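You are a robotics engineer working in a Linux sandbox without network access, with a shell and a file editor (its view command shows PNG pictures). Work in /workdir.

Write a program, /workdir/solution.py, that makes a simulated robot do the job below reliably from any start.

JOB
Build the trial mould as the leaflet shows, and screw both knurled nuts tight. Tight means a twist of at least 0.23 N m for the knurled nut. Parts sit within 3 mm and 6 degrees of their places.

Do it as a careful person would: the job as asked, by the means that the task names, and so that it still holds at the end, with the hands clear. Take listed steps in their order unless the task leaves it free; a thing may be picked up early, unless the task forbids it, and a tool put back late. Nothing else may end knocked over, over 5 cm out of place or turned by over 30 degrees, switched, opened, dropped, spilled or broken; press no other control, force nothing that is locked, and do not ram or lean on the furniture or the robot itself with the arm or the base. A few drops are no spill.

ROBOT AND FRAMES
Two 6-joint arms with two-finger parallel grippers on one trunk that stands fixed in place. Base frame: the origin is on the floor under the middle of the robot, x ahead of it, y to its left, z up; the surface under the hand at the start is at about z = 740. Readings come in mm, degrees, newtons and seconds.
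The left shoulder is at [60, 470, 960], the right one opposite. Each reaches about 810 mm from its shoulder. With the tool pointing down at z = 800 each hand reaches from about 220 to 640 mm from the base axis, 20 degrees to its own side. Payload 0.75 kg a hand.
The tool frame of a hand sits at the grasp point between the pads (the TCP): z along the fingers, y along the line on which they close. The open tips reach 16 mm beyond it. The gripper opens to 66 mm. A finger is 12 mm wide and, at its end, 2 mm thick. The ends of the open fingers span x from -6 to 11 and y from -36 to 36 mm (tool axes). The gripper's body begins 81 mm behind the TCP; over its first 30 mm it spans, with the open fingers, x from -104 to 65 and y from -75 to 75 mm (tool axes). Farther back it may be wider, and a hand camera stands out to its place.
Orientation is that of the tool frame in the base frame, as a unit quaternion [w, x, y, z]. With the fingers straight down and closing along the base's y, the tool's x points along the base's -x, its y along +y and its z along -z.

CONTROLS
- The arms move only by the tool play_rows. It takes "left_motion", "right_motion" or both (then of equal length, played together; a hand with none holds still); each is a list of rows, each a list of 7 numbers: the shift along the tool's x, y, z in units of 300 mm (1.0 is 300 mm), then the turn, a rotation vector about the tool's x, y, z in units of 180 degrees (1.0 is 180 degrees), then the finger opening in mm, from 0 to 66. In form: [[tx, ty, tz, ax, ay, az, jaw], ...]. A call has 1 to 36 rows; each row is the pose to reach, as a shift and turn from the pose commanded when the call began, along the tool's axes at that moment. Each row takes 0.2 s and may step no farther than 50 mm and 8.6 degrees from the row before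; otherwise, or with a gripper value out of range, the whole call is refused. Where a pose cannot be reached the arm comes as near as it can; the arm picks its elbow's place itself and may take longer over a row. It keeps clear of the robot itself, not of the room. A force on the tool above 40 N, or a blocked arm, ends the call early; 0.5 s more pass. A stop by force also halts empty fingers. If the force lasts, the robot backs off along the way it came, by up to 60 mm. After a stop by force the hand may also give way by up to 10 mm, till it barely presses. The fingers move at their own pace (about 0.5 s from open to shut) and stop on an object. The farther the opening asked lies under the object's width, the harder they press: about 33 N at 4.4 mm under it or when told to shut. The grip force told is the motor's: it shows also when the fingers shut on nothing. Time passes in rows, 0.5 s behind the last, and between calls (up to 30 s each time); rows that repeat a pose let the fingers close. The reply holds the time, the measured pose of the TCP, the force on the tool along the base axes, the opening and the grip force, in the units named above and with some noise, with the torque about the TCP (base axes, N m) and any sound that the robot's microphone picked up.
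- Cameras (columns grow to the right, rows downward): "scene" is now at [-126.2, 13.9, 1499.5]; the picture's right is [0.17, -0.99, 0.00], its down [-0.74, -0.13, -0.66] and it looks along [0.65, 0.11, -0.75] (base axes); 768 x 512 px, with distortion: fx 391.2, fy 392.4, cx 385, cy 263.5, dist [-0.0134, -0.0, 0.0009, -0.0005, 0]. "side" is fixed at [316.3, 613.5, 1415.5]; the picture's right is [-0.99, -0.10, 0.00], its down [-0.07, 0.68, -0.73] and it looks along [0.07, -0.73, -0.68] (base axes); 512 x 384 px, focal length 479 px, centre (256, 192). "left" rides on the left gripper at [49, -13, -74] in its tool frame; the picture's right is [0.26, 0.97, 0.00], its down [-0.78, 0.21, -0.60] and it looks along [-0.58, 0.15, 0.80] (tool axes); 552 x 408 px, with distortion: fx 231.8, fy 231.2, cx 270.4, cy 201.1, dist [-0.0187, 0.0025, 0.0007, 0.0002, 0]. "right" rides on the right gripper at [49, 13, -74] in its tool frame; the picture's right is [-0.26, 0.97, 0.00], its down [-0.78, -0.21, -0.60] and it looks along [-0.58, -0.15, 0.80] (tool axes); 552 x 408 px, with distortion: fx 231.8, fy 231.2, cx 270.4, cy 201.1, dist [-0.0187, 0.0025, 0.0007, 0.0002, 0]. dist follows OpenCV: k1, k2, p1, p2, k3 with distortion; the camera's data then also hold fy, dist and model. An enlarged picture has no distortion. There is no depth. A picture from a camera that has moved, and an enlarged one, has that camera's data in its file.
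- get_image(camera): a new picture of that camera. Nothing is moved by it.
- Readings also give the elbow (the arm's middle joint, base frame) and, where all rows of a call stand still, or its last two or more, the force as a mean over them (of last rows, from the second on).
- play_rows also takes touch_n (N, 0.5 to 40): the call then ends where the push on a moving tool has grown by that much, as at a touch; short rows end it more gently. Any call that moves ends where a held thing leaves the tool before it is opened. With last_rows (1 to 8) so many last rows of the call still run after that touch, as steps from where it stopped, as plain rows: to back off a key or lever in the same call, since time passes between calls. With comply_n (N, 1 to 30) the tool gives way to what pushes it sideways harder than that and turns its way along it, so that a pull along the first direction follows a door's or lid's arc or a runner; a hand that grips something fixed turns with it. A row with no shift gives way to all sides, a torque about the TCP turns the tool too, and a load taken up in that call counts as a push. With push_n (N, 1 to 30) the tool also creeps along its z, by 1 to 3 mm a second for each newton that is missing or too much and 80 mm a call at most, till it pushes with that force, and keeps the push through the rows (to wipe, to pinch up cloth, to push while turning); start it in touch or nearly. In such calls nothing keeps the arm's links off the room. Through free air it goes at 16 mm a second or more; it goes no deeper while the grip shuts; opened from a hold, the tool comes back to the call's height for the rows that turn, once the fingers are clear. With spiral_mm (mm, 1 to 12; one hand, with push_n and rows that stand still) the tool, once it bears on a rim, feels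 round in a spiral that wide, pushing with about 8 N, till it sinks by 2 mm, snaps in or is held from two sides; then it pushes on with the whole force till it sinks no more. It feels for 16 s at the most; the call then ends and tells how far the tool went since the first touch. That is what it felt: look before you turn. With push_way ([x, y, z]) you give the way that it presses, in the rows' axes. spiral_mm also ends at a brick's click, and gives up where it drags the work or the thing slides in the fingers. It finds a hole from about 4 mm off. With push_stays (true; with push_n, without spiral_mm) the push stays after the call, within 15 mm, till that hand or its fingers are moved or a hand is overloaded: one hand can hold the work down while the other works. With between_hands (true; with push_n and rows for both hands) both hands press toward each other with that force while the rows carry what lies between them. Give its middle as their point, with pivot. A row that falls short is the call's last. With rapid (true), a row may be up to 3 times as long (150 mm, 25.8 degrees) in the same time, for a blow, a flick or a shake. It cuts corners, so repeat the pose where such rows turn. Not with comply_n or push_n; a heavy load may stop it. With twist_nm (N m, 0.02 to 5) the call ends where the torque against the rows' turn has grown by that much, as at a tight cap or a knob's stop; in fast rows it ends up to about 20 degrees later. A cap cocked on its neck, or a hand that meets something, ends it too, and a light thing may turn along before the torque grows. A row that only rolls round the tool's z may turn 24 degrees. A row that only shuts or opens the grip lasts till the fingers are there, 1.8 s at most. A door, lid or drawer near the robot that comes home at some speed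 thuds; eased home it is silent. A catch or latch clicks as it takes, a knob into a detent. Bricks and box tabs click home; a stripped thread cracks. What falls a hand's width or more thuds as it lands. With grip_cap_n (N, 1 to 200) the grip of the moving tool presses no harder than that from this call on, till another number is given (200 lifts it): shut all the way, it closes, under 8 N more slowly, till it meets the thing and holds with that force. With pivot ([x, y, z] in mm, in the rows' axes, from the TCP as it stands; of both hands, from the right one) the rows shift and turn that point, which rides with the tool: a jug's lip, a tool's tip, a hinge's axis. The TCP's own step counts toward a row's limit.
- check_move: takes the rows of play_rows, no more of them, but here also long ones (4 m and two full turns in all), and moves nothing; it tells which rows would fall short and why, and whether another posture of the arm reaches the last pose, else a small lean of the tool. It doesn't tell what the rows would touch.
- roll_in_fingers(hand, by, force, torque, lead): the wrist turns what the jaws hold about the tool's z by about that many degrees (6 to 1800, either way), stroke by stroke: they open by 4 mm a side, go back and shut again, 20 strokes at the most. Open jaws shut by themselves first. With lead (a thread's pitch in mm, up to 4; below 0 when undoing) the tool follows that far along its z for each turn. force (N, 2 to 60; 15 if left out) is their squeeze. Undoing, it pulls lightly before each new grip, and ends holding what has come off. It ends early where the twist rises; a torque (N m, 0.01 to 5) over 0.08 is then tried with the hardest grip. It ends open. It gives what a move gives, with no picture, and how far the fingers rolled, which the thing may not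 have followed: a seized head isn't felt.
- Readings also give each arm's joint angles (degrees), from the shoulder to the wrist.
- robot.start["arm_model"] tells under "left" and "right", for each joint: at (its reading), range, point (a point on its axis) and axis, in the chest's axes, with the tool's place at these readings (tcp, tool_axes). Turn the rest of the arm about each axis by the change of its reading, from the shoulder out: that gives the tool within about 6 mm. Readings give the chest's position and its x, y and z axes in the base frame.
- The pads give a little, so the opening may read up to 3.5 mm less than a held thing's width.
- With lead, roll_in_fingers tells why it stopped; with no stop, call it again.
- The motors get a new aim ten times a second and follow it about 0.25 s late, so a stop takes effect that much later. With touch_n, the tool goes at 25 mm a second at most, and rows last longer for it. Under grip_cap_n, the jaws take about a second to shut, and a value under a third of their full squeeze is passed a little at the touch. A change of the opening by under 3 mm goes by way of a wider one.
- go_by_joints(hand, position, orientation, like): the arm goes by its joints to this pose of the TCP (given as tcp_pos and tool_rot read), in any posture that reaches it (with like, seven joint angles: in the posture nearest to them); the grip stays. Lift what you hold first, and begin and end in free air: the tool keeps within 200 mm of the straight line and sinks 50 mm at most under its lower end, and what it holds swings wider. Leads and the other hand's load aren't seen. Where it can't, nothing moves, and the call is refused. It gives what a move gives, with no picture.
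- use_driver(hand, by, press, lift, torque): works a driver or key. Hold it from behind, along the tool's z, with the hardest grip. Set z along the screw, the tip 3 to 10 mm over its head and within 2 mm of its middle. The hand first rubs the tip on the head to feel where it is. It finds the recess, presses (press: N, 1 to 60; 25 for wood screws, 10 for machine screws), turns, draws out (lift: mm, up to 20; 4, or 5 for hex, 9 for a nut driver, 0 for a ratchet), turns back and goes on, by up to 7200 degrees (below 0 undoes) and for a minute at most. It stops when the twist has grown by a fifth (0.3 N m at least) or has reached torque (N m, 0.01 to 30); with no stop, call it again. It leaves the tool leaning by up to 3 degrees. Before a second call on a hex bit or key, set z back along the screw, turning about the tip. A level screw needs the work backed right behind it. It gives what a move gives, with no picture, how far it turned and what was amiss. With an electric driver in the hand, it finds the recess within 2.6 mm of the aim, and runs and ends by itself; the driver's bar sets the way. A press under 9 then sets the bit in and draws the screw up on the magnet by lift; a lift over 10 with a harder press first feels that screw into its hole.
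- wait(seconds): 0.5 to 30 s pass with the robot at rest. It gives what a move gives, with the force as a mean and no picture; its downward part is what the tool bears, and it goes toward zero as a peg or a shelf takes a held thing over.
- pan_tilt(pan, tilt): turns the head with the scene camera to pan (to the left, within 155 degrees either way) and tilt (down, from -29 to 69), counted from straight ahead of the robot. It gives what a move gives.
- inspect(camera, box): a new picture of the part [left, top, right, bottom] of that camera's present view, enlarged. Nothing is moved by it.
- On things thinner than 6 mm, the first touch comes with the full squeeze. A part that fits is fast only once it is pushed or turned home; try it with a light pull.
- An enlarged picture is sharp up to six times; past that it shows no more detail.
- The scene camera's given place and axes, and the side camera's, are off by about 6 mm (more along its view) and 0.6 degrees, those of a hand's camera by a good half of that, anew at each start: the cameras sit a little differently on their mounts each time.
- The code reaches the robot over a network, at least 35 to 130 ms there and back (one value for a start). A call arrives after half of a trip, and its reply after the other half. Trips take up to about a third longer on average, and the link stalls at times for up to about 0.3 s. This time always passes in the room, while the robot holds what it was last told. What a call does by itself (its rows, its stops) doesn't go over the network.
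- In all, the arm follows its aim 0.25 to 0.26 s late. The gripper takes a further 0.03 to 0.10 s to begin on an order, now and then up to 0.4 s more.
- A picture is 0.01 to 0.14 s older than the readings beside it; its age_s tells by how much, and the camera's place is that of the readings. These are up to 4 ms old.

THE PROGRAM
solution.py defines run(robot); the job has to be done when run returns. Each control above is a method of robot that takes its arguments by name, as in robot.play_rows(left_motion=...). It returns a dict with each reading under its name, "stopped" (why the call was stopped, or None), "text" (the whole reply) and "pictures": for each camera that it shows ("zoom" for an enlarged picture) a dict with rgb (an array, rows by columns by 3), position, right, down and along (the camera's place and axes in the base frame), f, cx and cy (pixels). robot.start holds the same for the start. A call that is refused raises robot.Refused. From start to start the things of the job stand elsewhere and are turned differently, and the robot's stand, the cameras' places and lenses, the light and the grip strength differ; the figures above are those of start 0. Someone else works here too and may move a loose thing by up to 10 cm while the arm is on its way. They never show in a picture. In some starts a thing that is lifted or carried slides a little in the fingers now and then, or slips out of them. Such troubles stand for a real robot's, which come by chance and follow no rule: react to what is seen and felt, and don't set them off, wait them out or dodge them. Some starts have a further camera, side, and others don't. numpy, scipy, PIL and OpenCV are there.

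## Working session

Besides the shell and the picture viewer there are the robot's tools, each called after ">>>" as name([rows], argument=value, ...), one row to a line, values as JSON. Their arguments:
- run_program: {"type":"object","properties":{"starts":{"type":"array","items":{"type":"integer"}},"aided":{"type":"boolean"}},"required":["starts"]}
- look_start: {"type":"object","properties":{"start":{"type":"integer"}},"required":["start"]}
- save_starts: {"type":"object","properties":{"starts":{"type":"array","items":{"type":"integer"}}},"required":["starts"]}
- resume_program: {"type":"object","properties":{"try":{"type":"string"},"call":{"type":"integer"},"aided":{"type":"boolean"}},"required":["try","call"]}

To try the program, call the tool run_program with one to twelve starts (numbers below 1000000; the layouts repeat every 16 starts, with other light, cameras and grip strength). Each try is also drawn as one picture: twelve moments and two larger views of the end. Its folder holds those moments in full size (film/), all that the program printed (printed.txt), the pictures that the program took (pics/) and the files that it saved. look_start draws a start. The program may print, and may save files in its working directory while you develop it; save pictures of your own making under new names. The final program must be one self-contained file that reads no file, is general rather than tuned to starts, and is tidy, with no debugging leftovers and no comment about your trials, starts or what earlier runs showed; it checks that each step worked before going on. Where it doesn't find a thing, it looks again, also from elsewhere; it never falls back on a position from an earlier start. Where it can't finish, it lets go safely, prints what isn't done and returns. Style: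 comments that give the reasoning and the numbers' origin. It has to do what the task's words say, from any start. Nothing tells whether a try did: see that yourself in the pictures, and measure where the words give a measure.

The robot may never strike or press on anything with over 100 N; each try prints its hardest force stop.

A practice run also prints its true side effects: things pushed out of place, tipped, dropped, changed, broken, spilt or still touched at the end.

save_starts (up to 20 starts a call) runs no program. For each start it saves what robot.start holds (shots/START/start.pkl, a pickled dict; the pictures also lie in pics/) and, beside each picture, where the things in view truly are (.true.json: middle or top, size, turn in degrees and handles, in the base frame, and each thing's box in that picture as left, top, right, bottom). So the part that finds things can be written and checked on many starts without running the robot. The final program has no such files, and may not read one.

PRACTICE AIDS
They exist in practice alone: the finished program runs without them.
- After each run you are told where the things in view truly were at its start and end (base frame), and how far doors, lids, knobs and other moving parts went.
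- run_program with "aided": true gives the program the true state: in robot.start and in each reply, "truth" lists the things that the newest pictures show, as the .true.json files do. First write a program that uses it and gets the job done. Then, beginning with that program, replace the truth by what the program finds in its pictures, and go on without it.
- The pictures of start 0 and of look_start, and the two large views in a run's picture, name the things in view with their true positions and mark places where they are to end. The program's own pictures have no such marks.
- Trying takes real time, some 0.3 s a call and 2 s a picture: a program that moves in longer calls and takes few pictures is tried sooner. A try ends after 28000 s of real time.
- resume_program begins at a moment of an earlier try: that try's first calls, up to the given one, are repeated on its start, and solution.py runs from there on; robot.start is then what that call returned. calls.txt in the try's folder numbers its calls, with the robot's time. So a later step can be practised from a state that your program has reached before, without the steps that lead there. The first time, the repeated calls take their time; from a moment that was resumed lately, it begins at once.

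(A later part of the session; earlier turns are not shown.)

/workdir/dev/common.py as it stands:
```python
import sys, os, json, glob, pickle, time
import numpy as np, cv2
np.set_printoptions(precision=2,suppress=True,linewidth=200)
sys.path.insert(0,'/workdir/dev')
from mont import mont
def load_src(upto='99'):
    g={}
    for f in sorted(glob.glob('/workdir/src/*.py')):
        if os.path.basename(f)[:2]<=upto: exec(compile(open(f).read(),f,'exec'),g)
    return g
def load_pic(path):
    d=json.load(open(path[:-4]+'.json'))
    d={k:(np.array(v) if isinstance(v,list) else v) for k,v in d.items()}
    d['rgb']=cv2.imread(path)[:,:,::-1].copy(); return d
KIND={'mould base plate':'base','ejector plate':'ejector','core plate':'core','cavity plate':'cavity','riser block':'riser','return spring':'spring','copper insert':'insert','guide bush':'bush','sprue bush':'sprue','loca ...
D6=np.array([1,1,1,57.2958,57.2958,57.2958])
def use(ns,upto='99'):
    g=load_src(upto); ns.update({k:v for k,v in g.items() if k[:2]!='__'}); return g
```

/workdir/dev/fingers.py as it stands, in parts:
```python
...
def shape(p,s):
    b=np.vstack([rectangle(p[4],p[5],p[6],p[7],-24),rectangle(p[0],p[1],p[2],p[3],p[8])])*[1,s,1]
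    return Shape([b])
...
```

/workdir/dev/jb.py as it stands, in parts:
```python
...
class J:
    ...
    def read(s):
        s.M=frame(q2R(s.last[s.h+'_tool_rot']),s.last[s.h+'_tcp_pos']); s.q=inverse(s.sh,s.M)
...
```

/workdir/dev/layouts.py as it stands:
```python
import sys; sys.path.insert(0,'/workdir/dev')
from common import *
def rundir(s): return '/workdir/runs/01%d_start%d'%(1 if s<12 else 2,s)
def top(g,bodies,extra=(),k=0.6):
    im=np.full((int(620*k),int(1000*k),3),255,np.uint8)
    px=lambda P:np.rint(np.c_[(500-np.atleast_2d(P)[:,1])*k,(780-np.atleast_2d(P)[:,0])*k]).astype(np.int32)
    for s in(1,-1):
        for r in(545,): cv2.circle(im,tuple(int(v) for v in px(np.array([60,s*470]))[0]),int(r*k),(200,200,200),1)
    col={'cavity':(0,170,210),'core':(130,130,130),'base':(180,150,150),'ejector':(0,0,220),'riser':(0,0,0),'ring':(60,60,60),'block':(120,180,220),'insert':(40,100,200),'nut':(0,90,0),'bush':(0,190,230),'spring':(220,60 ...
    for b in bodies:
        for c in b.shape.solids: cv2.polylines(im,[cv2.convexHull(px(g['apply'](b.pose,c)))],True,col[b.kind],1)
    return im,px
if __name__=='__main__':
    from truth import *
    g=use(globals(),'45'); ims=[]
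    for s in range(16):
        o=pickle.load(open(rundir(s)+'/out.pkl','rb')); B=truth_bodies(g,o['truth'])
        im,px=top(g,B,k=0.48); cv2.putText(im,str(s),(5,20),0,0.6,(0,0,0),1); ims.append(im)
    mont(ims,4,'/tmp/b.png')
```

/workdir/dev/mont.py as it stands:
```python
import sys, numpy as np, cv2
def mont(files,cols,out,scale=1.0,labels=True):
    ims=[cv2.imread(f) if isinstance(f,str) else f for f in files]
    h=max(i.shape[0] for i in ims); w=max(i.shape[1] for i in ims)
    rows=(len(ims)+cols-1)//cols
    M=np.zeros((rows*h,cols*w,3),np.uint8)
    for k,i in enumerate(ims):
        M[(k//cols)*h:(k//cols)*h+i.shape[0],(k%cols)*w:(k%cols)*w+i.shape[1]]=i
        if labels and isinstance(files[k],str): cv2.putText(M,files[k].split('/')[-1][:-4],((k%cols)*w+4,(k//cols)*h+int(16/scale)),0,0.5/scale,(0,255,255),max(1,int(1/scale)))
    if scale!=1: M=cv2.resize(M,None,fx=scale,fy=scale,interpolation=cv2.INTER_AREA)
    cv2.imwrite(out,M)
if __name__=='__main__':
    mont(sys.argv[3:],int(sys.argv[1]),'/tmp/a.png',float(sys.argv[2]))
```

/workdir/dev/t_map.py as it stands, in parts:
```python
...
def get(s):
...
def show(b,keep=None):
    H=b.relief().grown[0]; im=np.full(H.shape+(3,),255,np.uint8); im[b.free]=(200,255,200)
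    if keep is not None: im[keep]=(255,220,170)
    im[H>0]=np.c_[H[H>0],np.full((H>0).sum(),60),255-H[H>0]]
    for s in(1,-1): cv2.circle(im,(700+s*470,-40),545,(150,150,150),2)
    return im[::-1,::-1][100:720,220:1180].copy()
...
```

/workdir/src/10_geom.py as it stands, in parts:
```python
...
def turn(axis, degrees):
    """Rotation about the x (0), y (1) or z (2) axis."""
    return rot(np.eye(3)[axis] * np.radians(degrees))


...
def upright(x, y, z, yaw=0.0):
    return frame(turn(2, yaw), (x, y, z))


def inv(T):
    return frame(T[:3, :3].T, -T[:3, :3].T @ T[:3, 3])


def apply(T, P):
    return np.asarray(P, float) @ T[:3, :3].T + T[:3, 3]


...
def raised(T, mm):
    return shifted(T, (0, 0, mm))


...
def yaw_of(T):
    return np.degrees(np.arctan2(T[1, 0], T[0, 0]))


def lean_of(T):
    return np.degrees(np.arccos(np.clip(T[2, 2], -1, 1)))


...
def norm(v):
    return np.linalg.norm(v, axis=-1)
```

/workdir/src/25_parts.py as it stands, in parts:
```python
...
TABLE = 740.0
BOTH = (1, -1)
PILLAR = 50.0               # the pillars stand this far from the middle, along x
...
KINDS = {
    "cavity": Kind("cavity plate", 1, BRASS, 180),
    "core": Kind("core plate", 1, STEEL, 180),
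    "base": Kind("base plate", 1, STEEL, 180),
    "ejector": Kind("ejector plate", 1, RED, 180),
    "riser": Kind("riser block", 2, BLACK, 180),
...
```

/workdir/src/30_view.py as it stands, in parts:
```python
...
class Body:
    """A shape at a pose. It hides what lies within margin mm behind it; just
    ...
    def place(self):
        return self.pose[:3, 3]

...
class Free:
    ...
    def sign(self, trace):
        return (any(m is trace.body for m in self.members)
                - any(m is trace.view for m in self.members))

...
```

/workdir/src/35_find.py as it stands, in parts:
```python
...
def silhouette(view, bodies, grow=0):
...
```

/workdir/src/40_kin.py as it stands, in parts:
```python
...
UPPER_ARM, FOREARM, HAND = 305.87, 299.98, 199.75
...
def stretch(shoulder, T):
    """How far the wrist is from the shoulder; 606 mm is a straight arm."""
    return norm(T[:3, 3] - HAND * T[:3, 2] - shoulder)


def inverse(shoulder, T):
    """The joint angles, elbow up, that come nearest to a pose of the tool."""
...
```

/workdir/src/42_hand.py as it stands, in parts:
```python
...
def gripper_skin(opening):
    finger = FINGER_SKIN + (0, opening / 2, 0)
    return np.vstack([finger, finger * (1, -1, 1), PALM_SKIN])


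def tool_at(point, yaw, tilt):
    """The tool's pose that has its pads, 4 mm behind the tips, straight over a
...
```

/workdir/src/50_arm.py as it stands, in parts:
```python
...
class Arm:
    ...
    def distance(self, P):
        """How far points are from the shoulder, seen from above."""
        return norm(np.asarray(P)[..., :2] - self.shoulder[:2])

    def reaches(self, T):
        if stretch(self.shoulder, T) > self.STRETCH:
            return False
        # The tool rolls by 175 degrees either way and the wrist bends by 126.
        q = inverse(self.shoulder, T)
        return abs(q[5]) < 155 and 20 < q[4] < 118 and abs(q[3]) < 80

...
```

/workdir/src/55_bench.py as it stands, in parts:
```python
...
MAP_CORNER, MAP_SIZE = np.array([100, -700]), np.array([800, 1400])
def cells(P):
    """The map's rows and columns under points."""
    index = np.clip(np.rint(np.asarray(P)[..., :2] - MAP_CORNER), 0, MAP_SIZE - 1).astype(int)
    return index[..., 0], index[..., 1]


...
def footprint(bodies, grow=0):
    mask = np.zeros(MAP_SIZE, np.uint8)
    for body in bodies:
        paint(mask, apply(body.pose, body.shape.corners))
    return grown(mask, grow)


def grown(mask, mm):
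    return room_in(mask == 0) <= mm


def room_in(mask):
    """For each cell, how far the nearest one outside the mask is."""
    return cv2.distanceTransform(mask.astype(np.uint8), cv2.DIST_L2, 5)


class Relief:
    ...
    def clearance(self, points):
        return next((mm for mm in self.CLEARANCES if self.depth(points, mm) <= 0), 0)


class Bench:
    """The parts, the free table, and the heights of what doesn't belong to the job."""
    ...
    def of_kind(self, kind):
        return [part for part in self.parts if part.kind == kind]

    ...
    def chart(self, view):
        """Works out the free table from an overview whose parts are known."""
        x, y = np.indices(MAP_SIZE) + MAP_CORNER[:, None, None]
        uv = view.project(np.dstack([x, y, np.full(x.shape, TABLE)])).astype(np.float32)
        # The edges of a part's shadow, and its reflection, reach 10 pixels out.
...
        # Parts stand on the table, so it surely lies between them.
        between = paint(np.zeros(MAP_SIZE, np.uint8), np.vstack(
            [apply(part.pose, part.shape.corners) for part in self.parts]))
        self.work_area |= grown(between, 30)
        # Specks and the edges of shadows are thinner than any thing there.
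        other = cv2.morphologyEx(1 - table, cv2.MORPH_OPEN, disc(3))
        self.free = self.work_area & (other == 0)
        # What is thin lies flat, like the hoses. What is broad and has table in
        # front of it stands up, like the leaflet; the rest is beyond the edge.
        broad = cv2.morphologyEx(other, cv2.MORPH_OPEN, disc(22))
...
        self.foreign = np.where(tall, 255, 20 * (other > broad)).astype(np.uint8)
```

View /tmp/a.png

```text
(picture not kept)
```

```bash
cd /workdir; python - <<'E'
s=open('src/55_bench.py').read()
s=s.replace('''        behind = silhouette(view, self.parts, 10)
        table = cv2.remap((view.bare | behind).astype(np.uint8), uv, None, cv2.INTER_NEAREST)
''','''        # Between the pillars the table is cut off from the rest of it.
        table = (view.bare | silhouette(view, self.parts, 10)
                 | view.plain & silhouette(view, self.of_kind("base"), 45))
        table = cv2.remap(table.astype(np.uint8), uv, None, cv2.INTER_NEAREST)
''')
s=s.replace('''        tall = (broad > 0) & (np.cumsum(table, 0) > 60)
''','''        tall = broad * (np.cumsum(table, 0) > 60)
        # Smoothed along the bench, since the pillars hide strips of the leaflet.
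        for operation, width in ((cv2.MORPH_OPEN, 15), (cv2.MORPH_CLOSE, 61), (cv2.MORPH_OPEN, 85)):
            tall = cv2.morphologyEx(tall, operation, np.ones((1, width), np.uint8))
        self.free &= tall == 0
''')
open('src/55_bench.py','w').write(s)
E
cat > src/60_plan.py <<'E'


# --------------------------------------------------------------------------
# Planning grips, places on the table, and the base's way into reach
# --------------------------------------------------------------------------

# How a part may be held: the line of closing as a turn from its y axis (None
# for any), its width there, and the fingertips' height over its underside. The
# first of each kind keeps the fingers clear of the mould when the part is home.
Grip = collections.namedtuple("Grip", "across width height")
GRIPS = {
    "ejector": [Grip(0, 50, 3), Grip(90, 47, 45)],
    "spring": [Grip(None, 14.2, 10)],
    "riser": [Grip(0, 56, 19), Grip(90, 26, 19)],
    "core": [Grip(0, 56, 3)],
    "insert": [Grip(0, 30, 13), Grip(90, 26, 10)],
    "cavity": [Grip(0, 56, 3)],
    "bush": [Grip(None, 24, 17.5)],
    "sprue": [Grip(None, 24, 18.5)],
    "ring": [Grip(None, 50, 2)],
    "nut": [Grip(None, 27.6, 8)],
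}
PLAY = 10                   # mm that the fingers open wider than the part
TILTS = (0, 12, -12, 24, -24, 35, -35)      # beyond these the palm meets the table
UPRIGHT_REACH = 548         # from the shoulder, with the tool upright over the pillars

Hold = collections.namedtuple("Hold", "tool grip merit")


def worth(clearance):
    """What a clearance is worth; from 5 mm on, the arm's scatter matters little."""
    return {8: 0, 5: -0.3, 3: -1.2, 1.5: -3, 0: -np.inf}[clearance]


def best_hold(arm, relief, pose, grips, tilts):
    """The best way for an arm to grip a part at this pose, or None."""
    best = None
    for grip, tilt in itertools.product(grips, tilts):
        points = gripper_skin(grip.width + PLAY)
        turns = range(0, 360, 15) if grip.across is None else (grip.across, grip.across + 180)
        for yaw in turns:
            T = tool_at(pose[:3, 3] + (0, 0, grip.height), yaw_of(pose) + yaw, tilt)
            if not (arm.reaches(T) and arm.reaches(raised(T, 50))):
                continue
            merit = -abs(tilt) / 30 - strain(arm, T) - 0.4 * grips.index(grip)
            if best is None or merit > best.merit:
                merit += worth(relief.clearance(apply(T, points)))
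                if merit > (best.merit if best else -np.inf):
                    best = Hold(T, grip, merit)
    return best


def strain(arm, T):
    """A cost for a nearly straight arm, and a small one for a rolled wrist."""
    return (max(0, stretch(arm.shoulder, T) - 545) / 25
            + (inverse(arm.shoulder, T)[5] / 200) ** 2)


def fitting_hold(arm, relief, part, pose=None):
    """The hold from which a part can be fitted to the mould, or None."""
    pose = part.pose if pose is None else pose
    return best_hold(arm, relief, pose, GRIPS[part.kind][:1], (0,))


def places(bench, part, keep_out, builder):
    """Poses on the free table for a part, and their merits, the best first.
    Room around it counts, and so does the builder's reach."""
    others = [p for p in bench.parts if p is not part]
    room = room_in(bench.free & ~footprint(others) & ~keep_out)
    xy = np.argwhere(room[::10, ::10] > part.shape.high[:2].min() + 6) * 10 + MAP_CORNER
    period = KINDS[part.kind].period
    outline = part.shape.points[::10] * (1, 1, 0)
    found = []
    for yaw in np.arange(0, max(period, 1), 15):
        around = room[cells(xy[:, None] + (outline @ turn(2, yaw).T)[:, :2])].min(1)
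        merit = (np.minimum(around, 28) / 10 - norm(xy - part.place[:2]) / 400
                 - 3 * (builder.distance(xy) > UPRIGHT_REACH - 10))
        found += [(m, x, y, yaw) for m, (x, y), r in zip(merit, xy, around) if r > 6]
    return np.array(sorted(found, reverse=True)).reshape(-1, 4)


Shift = collections.namedtuple("Shift", "arm hold pose merit")


def best_shift(bench, arms, part, keep_out, builder):
    """The best way to set a part down elsewhere, or None. It keeps its tilt to
    the fingers, so the hold has to suit both places."""
    relief, best = bench.relief([part]), None
    spots = places(bench, part, keep_out, builder)
    is_round = KINDS[part.kind].period == 0
    for arm, tilt in itertools.product(arms, TILTS):
        hold = best_hold(arm, relief, part.pose, GRIPS[part.kind], (tilt,))
        if hold is None:
            continue
        points = apply(inv(part.pose) @ hold.tool, gripper_skin(hold.grip.width + PLAY))
        wrist = apply(inv(part.pose) @ hold.tool, (0, 0, -HAND))
        # Every turn of the part about its own axis that leaves the spot the same.
        turns = np.arange(0, 360, 30 if is_round else 180)
        merit, x, y, yaw = np.repeat(spots, len(turns), 0).T
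        yaw = yaw + np.tile(turns, len(spots))
        c, s = np.cos(np.radians(yaw)), np.sin(np.radians(yaw))
        reach = norm(np.c_[x + c * wrist[0] - s * wrist[1], y + s * wrist[0] + c * wrist[1],
                           np.full(len(x), TABLE + wrist[2])] - arm.shoulder)
        merit = merit + hold.merit - np.maximum(0, reach - 545) / 25
        for i in [i for i in np.argsort(-merit) if reach[i] < arm.STRETCH][:150]:
            if best and merit[i] <= best.merit + 0.05:
                break
            pose = upright(x[i], y[i], TABLE, yaw[i])
            T = pose @ inv(part.pose) @ hold.tool
            if arm.reaches(T) and arm.reaches(raised(T, 50)):
                total = merit[i] + worth(relief.clearance(apply(pose, points)))
                if total > (best.merit if best else -np.inf):
                    best = Shift(arm, hold, pose, total)
    return best


Tow = collections.namedtuple("Tow", "arm hitch poses in_way cost")


def trailer(part, hitch, moves):
    """Where a plate goes when its point at x = hitch is moved by these steps
    (ways x steps x 2): its x, y and yaw in radians after each. Friction spread
    evenly under it resists a turn as if it acted at 0.53 of the half diagonal."""
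    c = 0.53 * norm(part.shape.high[:2])
    at = apply(part.pose, (hitch, 0, 0))[:2] + np.cumsum(moves, 1)
    yaw, yaws = np.full(len(moves), np.radians(yaw_of(part.pose))), []
    for dx, dy in moves.transpose(1, 2, 0):
        yaw = yaw + hitch * (np.cos(yaw) * dy - np.sin(yaw) * dx) / (hitch ** 2 + c ** 2)
        yaws.append(yaw)
    yaws = np.array(yaws).T
    return np.dstack([at - hitch * np.dstack([np.cos(yaws), np.sin(yaws)]), yaws])


def riding(states, points):
    """Points (x, y) of a plate at each of its states (x, y, yaw)."""
    c, s = np.cos(states[..., 2:]), np.sin(states[..., 2:])
    x, y = np.asarray(points, float)[:, :2].T
    return np.stack([states[..., :1] + c * x - s * y, states[..., 1:2] + s * x + c * y], -1)


def best_tow(bench, arm, part, points, reach, extra=lambda part: 1):
    """The cheapest way, of two straight stretches, to pull a plate by the near
    one of its pillars or holes till these points of it are within reach. Loose
    parts in the way cost what extra says; nothing else may be in it."""
    STEP, MARGIN = 8, 12
    hitch = min((s * PILLAR for s in BOTH), key=lambda x: arm.distance(apply(part.pose, (x, 0, 0))))
    first, length, second = np.array(list(itertools.product(
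        range(-90, 91, 15), range(0, 20, 3), range(-135, 136, 15)))).T
    heading = np.radians(yaw_of(part.pose) + 180 * (hitch < 0) + np.where(
        np.arange(40) < length[:, None], first[:, None], second[:, None]))
    states = trailer(part, hitch, STEP * np.dstack([np.cos(heading), np.sin(heading)]))
    there = arm.distance(riding(states, points)).max(-1) <= reach
    steps = there.argmax(1) + 1
    on_way = np.arange(40) < steps[:, None]
    # Pushed rather than pulled, a plate would swing round unforeseeably.
    pushed = np.cos(heading - states[..., 2]) * np.sign(hitch) < -0.1

    # A bit for each loose part, and the lowest for all that must stay. Where
    # the plate stands now there is room, however close its neighbours are.
    loose = [p for p in bench.loose if p is not part]
    rest = [p for p in bench.parts if p not in loose and p is not part and
            not (part in bench.mould and p in bench.mould)]
    marks = (grown(~bench.free | footprint(rest), MARGIN) & ~footprint([part], 5)).astype(np.int32)
    for k, p in enumerate(loose):
        marks |= (footprint([p], MARGIN + 3) & ~footprint([part], 5)).astype(np.int32) << k + 1
    outline = part.shape.points[part.shape.points[:, 2] == 0][::20]
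    best = None
    for i in np.flatnonzero(there.any(1) & ~(pushed & on_way).any(1)):
        met = np.bitwise_or.reduce(marks[cells(riding(states[i, :steps[i]], outline))], None)
        in_way = [p for k, p in enumerate(loose) if met >> k + 1 & 1]
        cost = (sum(map(extra, in_way)) + steps[i] * STEP / 100
                + abs(np.degrees(states[i, steps[i] - 1, 2]) - yaw_of(part.pose)) / 60)
        if not met & 1 and (best is None or cost < best.cost):
            best = Tow(arm, hitch, [upright(x, y, TABLE, np.degrees(yaw))
                                    for x, y, yaw in states[i, :steps[i]]], in_way, cost)
    return best
E
cat > dev/t_plan.py <<'E'
import sys; sys.path.insert(0,'/workdir/dev')
from common import *
import t_map
g=use(globals(),'60')
for k in ('Bench','Part'): pass
class FA(Arm):
    def __init__(s,side): s.shoulder=np.array([60,470.*side,960]); s.hand='LR'[side<0]; s.side=side
arms=[FA(1),FA(-1)]
ORDER='ejector spring spring riser riser core insert insert cavity bush bush sprue ring nut nut'.split()
ims=[]
def swath(part,poses,mm): return footprint([Body(part.shape,T) for T in poses],mm)
for s in map(int,sys.argv[1:]):
    b0,v=t_map.get(s); b=Bench(); b.__dict__.update(b0.__dict__); t0=time.time()
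    base=b.mould[0]; pts=[(50,0),(-50,0)]; log=[]
    tows=[]
    for a in arms:
        far=[p for p in b.loose if a.distance(p.place)>UPRIGHT_REACH]
        t=best_tow(b,a,base,pts,UPRIGHT_REACH-8,lambda p:0.5 if p in far else 1)
        if t: tows.append((t.cost+len(far),t))
        log.append('%s:%s'%(a.hand,'%.1f+%d'%(t.cost,len(far)) if t else None))
    if not tows: print(s,log); continue
    tow=min(tows,key=lambda t:t[0])[1]; A=tow.arm
    keep=swath(base,tow.poses,14)|swath(base,tow.poses[-1:],20); ims.append(t_map.show(b,keep))
    def shift(p,keep):
        sh=best_shift(b,arms,p,keep,A)
        if sh is None: log.append('!!'+p.kind); return False
        log.append('%s%s(%d,%.1f)'%(sh.arm.hand,p.kind[:3],180-lean_of(sh.hold.tool),sh.merit)); p.pose=sh.pose; return True
    for p in sorted(tow.in_way,key=lambda p:-p.shape.radius): shift(p,keep)
    base.pose=tow.poses[-1]; log.append('TOW%d'%(8*len(tow.poses))); keep=footprint([base],15)
    for k in ORDER:
        p=min([q for q in b.loose if q.kind==k],key=lambda q:A.distance(q.place))
        for i in range(3):
            h=fitting_hold(A,b.relief([p]),p)
            if h and h.merit>-2: break
            if not shift(p,keep): break
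        else: log.append('??'+k)
        b.parts.remove(p)
    print(s,'%.0fs'%(time.time()-t0),' '.join(log))
mont(ims,4,'/tmp/a%s.png'%sys.argv[1],0.48)
E
(python dev/t_plan.py 0 1 2 3 4 5 6 7 >/tmp/o1 2>&1 & python dev/t_plan.py 8 9 10 11 12 13 14 15 >/tmp/o2 2>&1; wait); cat /tmp/o1 /tmp/o2; python dev/mont.py 1 1 /tmp/a0.png /tmp/a8.png
```

```text
0 2s L:2.9+11 R:5.1+5 Rspr(0,1.9) Rbus(0,2.0) Rspr(0,2.2) TOW160 Lspr(11,2.3) Lris(0,2.4) Lcor(0,1.3) Lcav(11,0.6)
1 3s L:2.6+7 R:5.3+10 Lcor(35,-6.1) TOW152 Rspr(0,2.4) Rris(0,1.0) Rcor(0,-0.4) Rcor(0,-0.3) Rcor(0,-0.3) ??core Rins(0,2.0) Rins(0,1.4) Lcav(35,-0.4) Rbus(35,0.4) Lrin(11,2.1) Rnut(11,2.0)
2 3s L:5.8+11 R:3.7+9 Rris(11,1.7) Rspr(0,2.7) TOW200 Leje(0,1.1) Lspr(0,2.5) Lris(0,2.4) Lcor(0,-0.3) Lcor(0,-0.2) Lcor(0,-0.2) ??core Rins(35,-0.5) !!cavity Rbus(35,0.8) Lspr(11,2.1)
3 3s L:6.3+11 R:7.5+9 Rins(0,2.5) Rbus(0,2.3) Rnut(0,1.8) Rnut(24,0.2) Rspr(24,0.6) Rspr(0,1.4) TOW208 Leje(0,-0.4) Leje(0,-0.3) Leje(0,-0.3) ??ejector Rris(35,0.5) Lcor(0,-0.3) Lcor(0,-0.2) Lcor(0,-0.2) ??core !!cavity Rbus(24,1.7) Rspr(35,0.6)
4 3s L:3.4+9 R:3.6+9 !!cavity Lcor(24,-5.5) TOW136 Rspr(0,2.5) Rspr(0,2.4) Rris(0,1.5) Lcor(35,0.9) !!cavity Rbus(0,2.2) Lspr(35,0.5) Rrin(0,2.1) Rnut(11,1.9) Rnut(11,1.3)
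5 2s L:None R:6.1+6 Rris(24,1.1) Rrin(0,1.7) Rspr(0,1.6) Rbus(0,1.3) TOW216 Leje(0,-0.2) Leje(0,-0.2) Leje(0,-0.2) ??ejector Lcor(24,1.0) Rins(24,0.5) Rins(24,1.7) !!cavity
6 2s L:3.7+6 R:None Lcav(35,-7.0) !!core TOW168 Rspr(0,2.1) !!core Lcav(24,1.2) !!bush Rspr(24,1.7) Lnut(35,1.3) Rnut(35,-0.0)
7 3s L:3.1+9 R:6.1+10 Lcor(24,-2.2) TOW184 !!spring Rris(24,0.8) Lcor(24,1.0) Rins(11,1.7) Lcav(24,1.2) Rbus(11,2.0) Rspr(11,1.7) Rrin(11,1.7) Rnut(24,0.8) Rnut(11,1.6)
8 3s L:3.8+11 R:4.4+7 Rbus(0,2.4) Rnut(0,2.5) Rspr(0,2.4) TOW144 Leje(0,-0.4) Leje(0,-0.3) Leje(0,-0.4) ??ejector Lcor(0,-0.3) Lcor(0,-0.2) Lcor(0,-0.3) ??core Lins(11,2.1) Lcav(35,-0.9) Rbus(24,0.2)
9 3s L:6.1+9 R:4.5+10 Rrin(11,1.9) Rbus(11,2.0) Rspr(0,2.6) TOW216 Leje(0,-0.4) Leje(0,-0.4) Leje(0,-0.4) ??ejector Lris(0,1.7) Lcor(0,-0.3) Lcor(0,-0.3) Lcor(0,-0.3) ??core Lins(11,1.9) Lcav(35,-1.8) Lcav(24,-1.1) Lcav(24,-1.1) ??cavity Lspr(0,2.3) Lnut(0,2.3)
10 2s L:3.5+9 R:2.3+8 Rins(24,1.3) TOW176 Leje(11,0.5) Reje(0,1.7) Lris(0,2.5) Lcor(0,2.3) Lcav(35,-0.4) !!bush Lspr(0,2.6)
11 3s L:None R:6.8+10 Rrin(0,2.5) Rins(0,2.1) Rspr(11,1.8) Rbus(11,1.5) Rspr(0,2.3) TOW208 Leje(0,-0.4) Leje(0,-0.3) Leje(0,-0.3) ??ejector Rris(11,0.9) Rris(24,0.3) Lcor(11,-0.6) Lcor(11,-0.6) Lcor(11,-0.6) ??core !!cavity Rbus(24,1.3) Rnut(24,1.5) !!nut
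12 3s L:3.7+11 R:5.1+7 Rins(0,2.4) Rins(0,1.9) Rnut(0,1.7) TOW176 Leje(0,-0.3) Leje(0,-0.2) Leje(0,-0.2) ??ejector Lris(11,1.0) Lris(11,1.0) Lcor(0,-0.3) Lcor(0,-0.3) Lcor(0,-0.3) ??core Lcav(35,-1.8) Lcav(35,-1.5) Lcav(35,-1.5) ??cavity Rnut(11,1.1)
13 2s L:None R:6.2+6 Rrin(0,2.6) Rins(0,2.4) Rbus(11,1.4) Rnut(0,1.6) Rspr(0,1.9) TOW176 Leje(24,-1.1) Leje(24,-1.1) Leje(24,-1.1) ??ejector Lris(11,2.2) Lcor(12,0.7) Lcav(35,-0.6)
14 2s L:None R:1.6+7 TOW136 Leje(0,-0.5) Leje(0,-0.3) Leje(0,-0.3) ??ejector Rris(24,1.6) Lcor(11,-0.8) Lcor(11,-0.6) Lcor(11,-0.6) ??core Lcav(35,0.4) Rnut(24,1.0)
15 3s L:3.2+10 R:None Lcav(0,0.1) Lcor(11,0.4) TOW168 Leje(0,2.3) Lspr(35,0.5) Rspr(0,1.2) Rins(35,-0.3) Rbus(11,2.2) Rbus(35,-0.6) Rrin(11,2.1) Rnut(35,1.1) Rnut(24,1.4)
```

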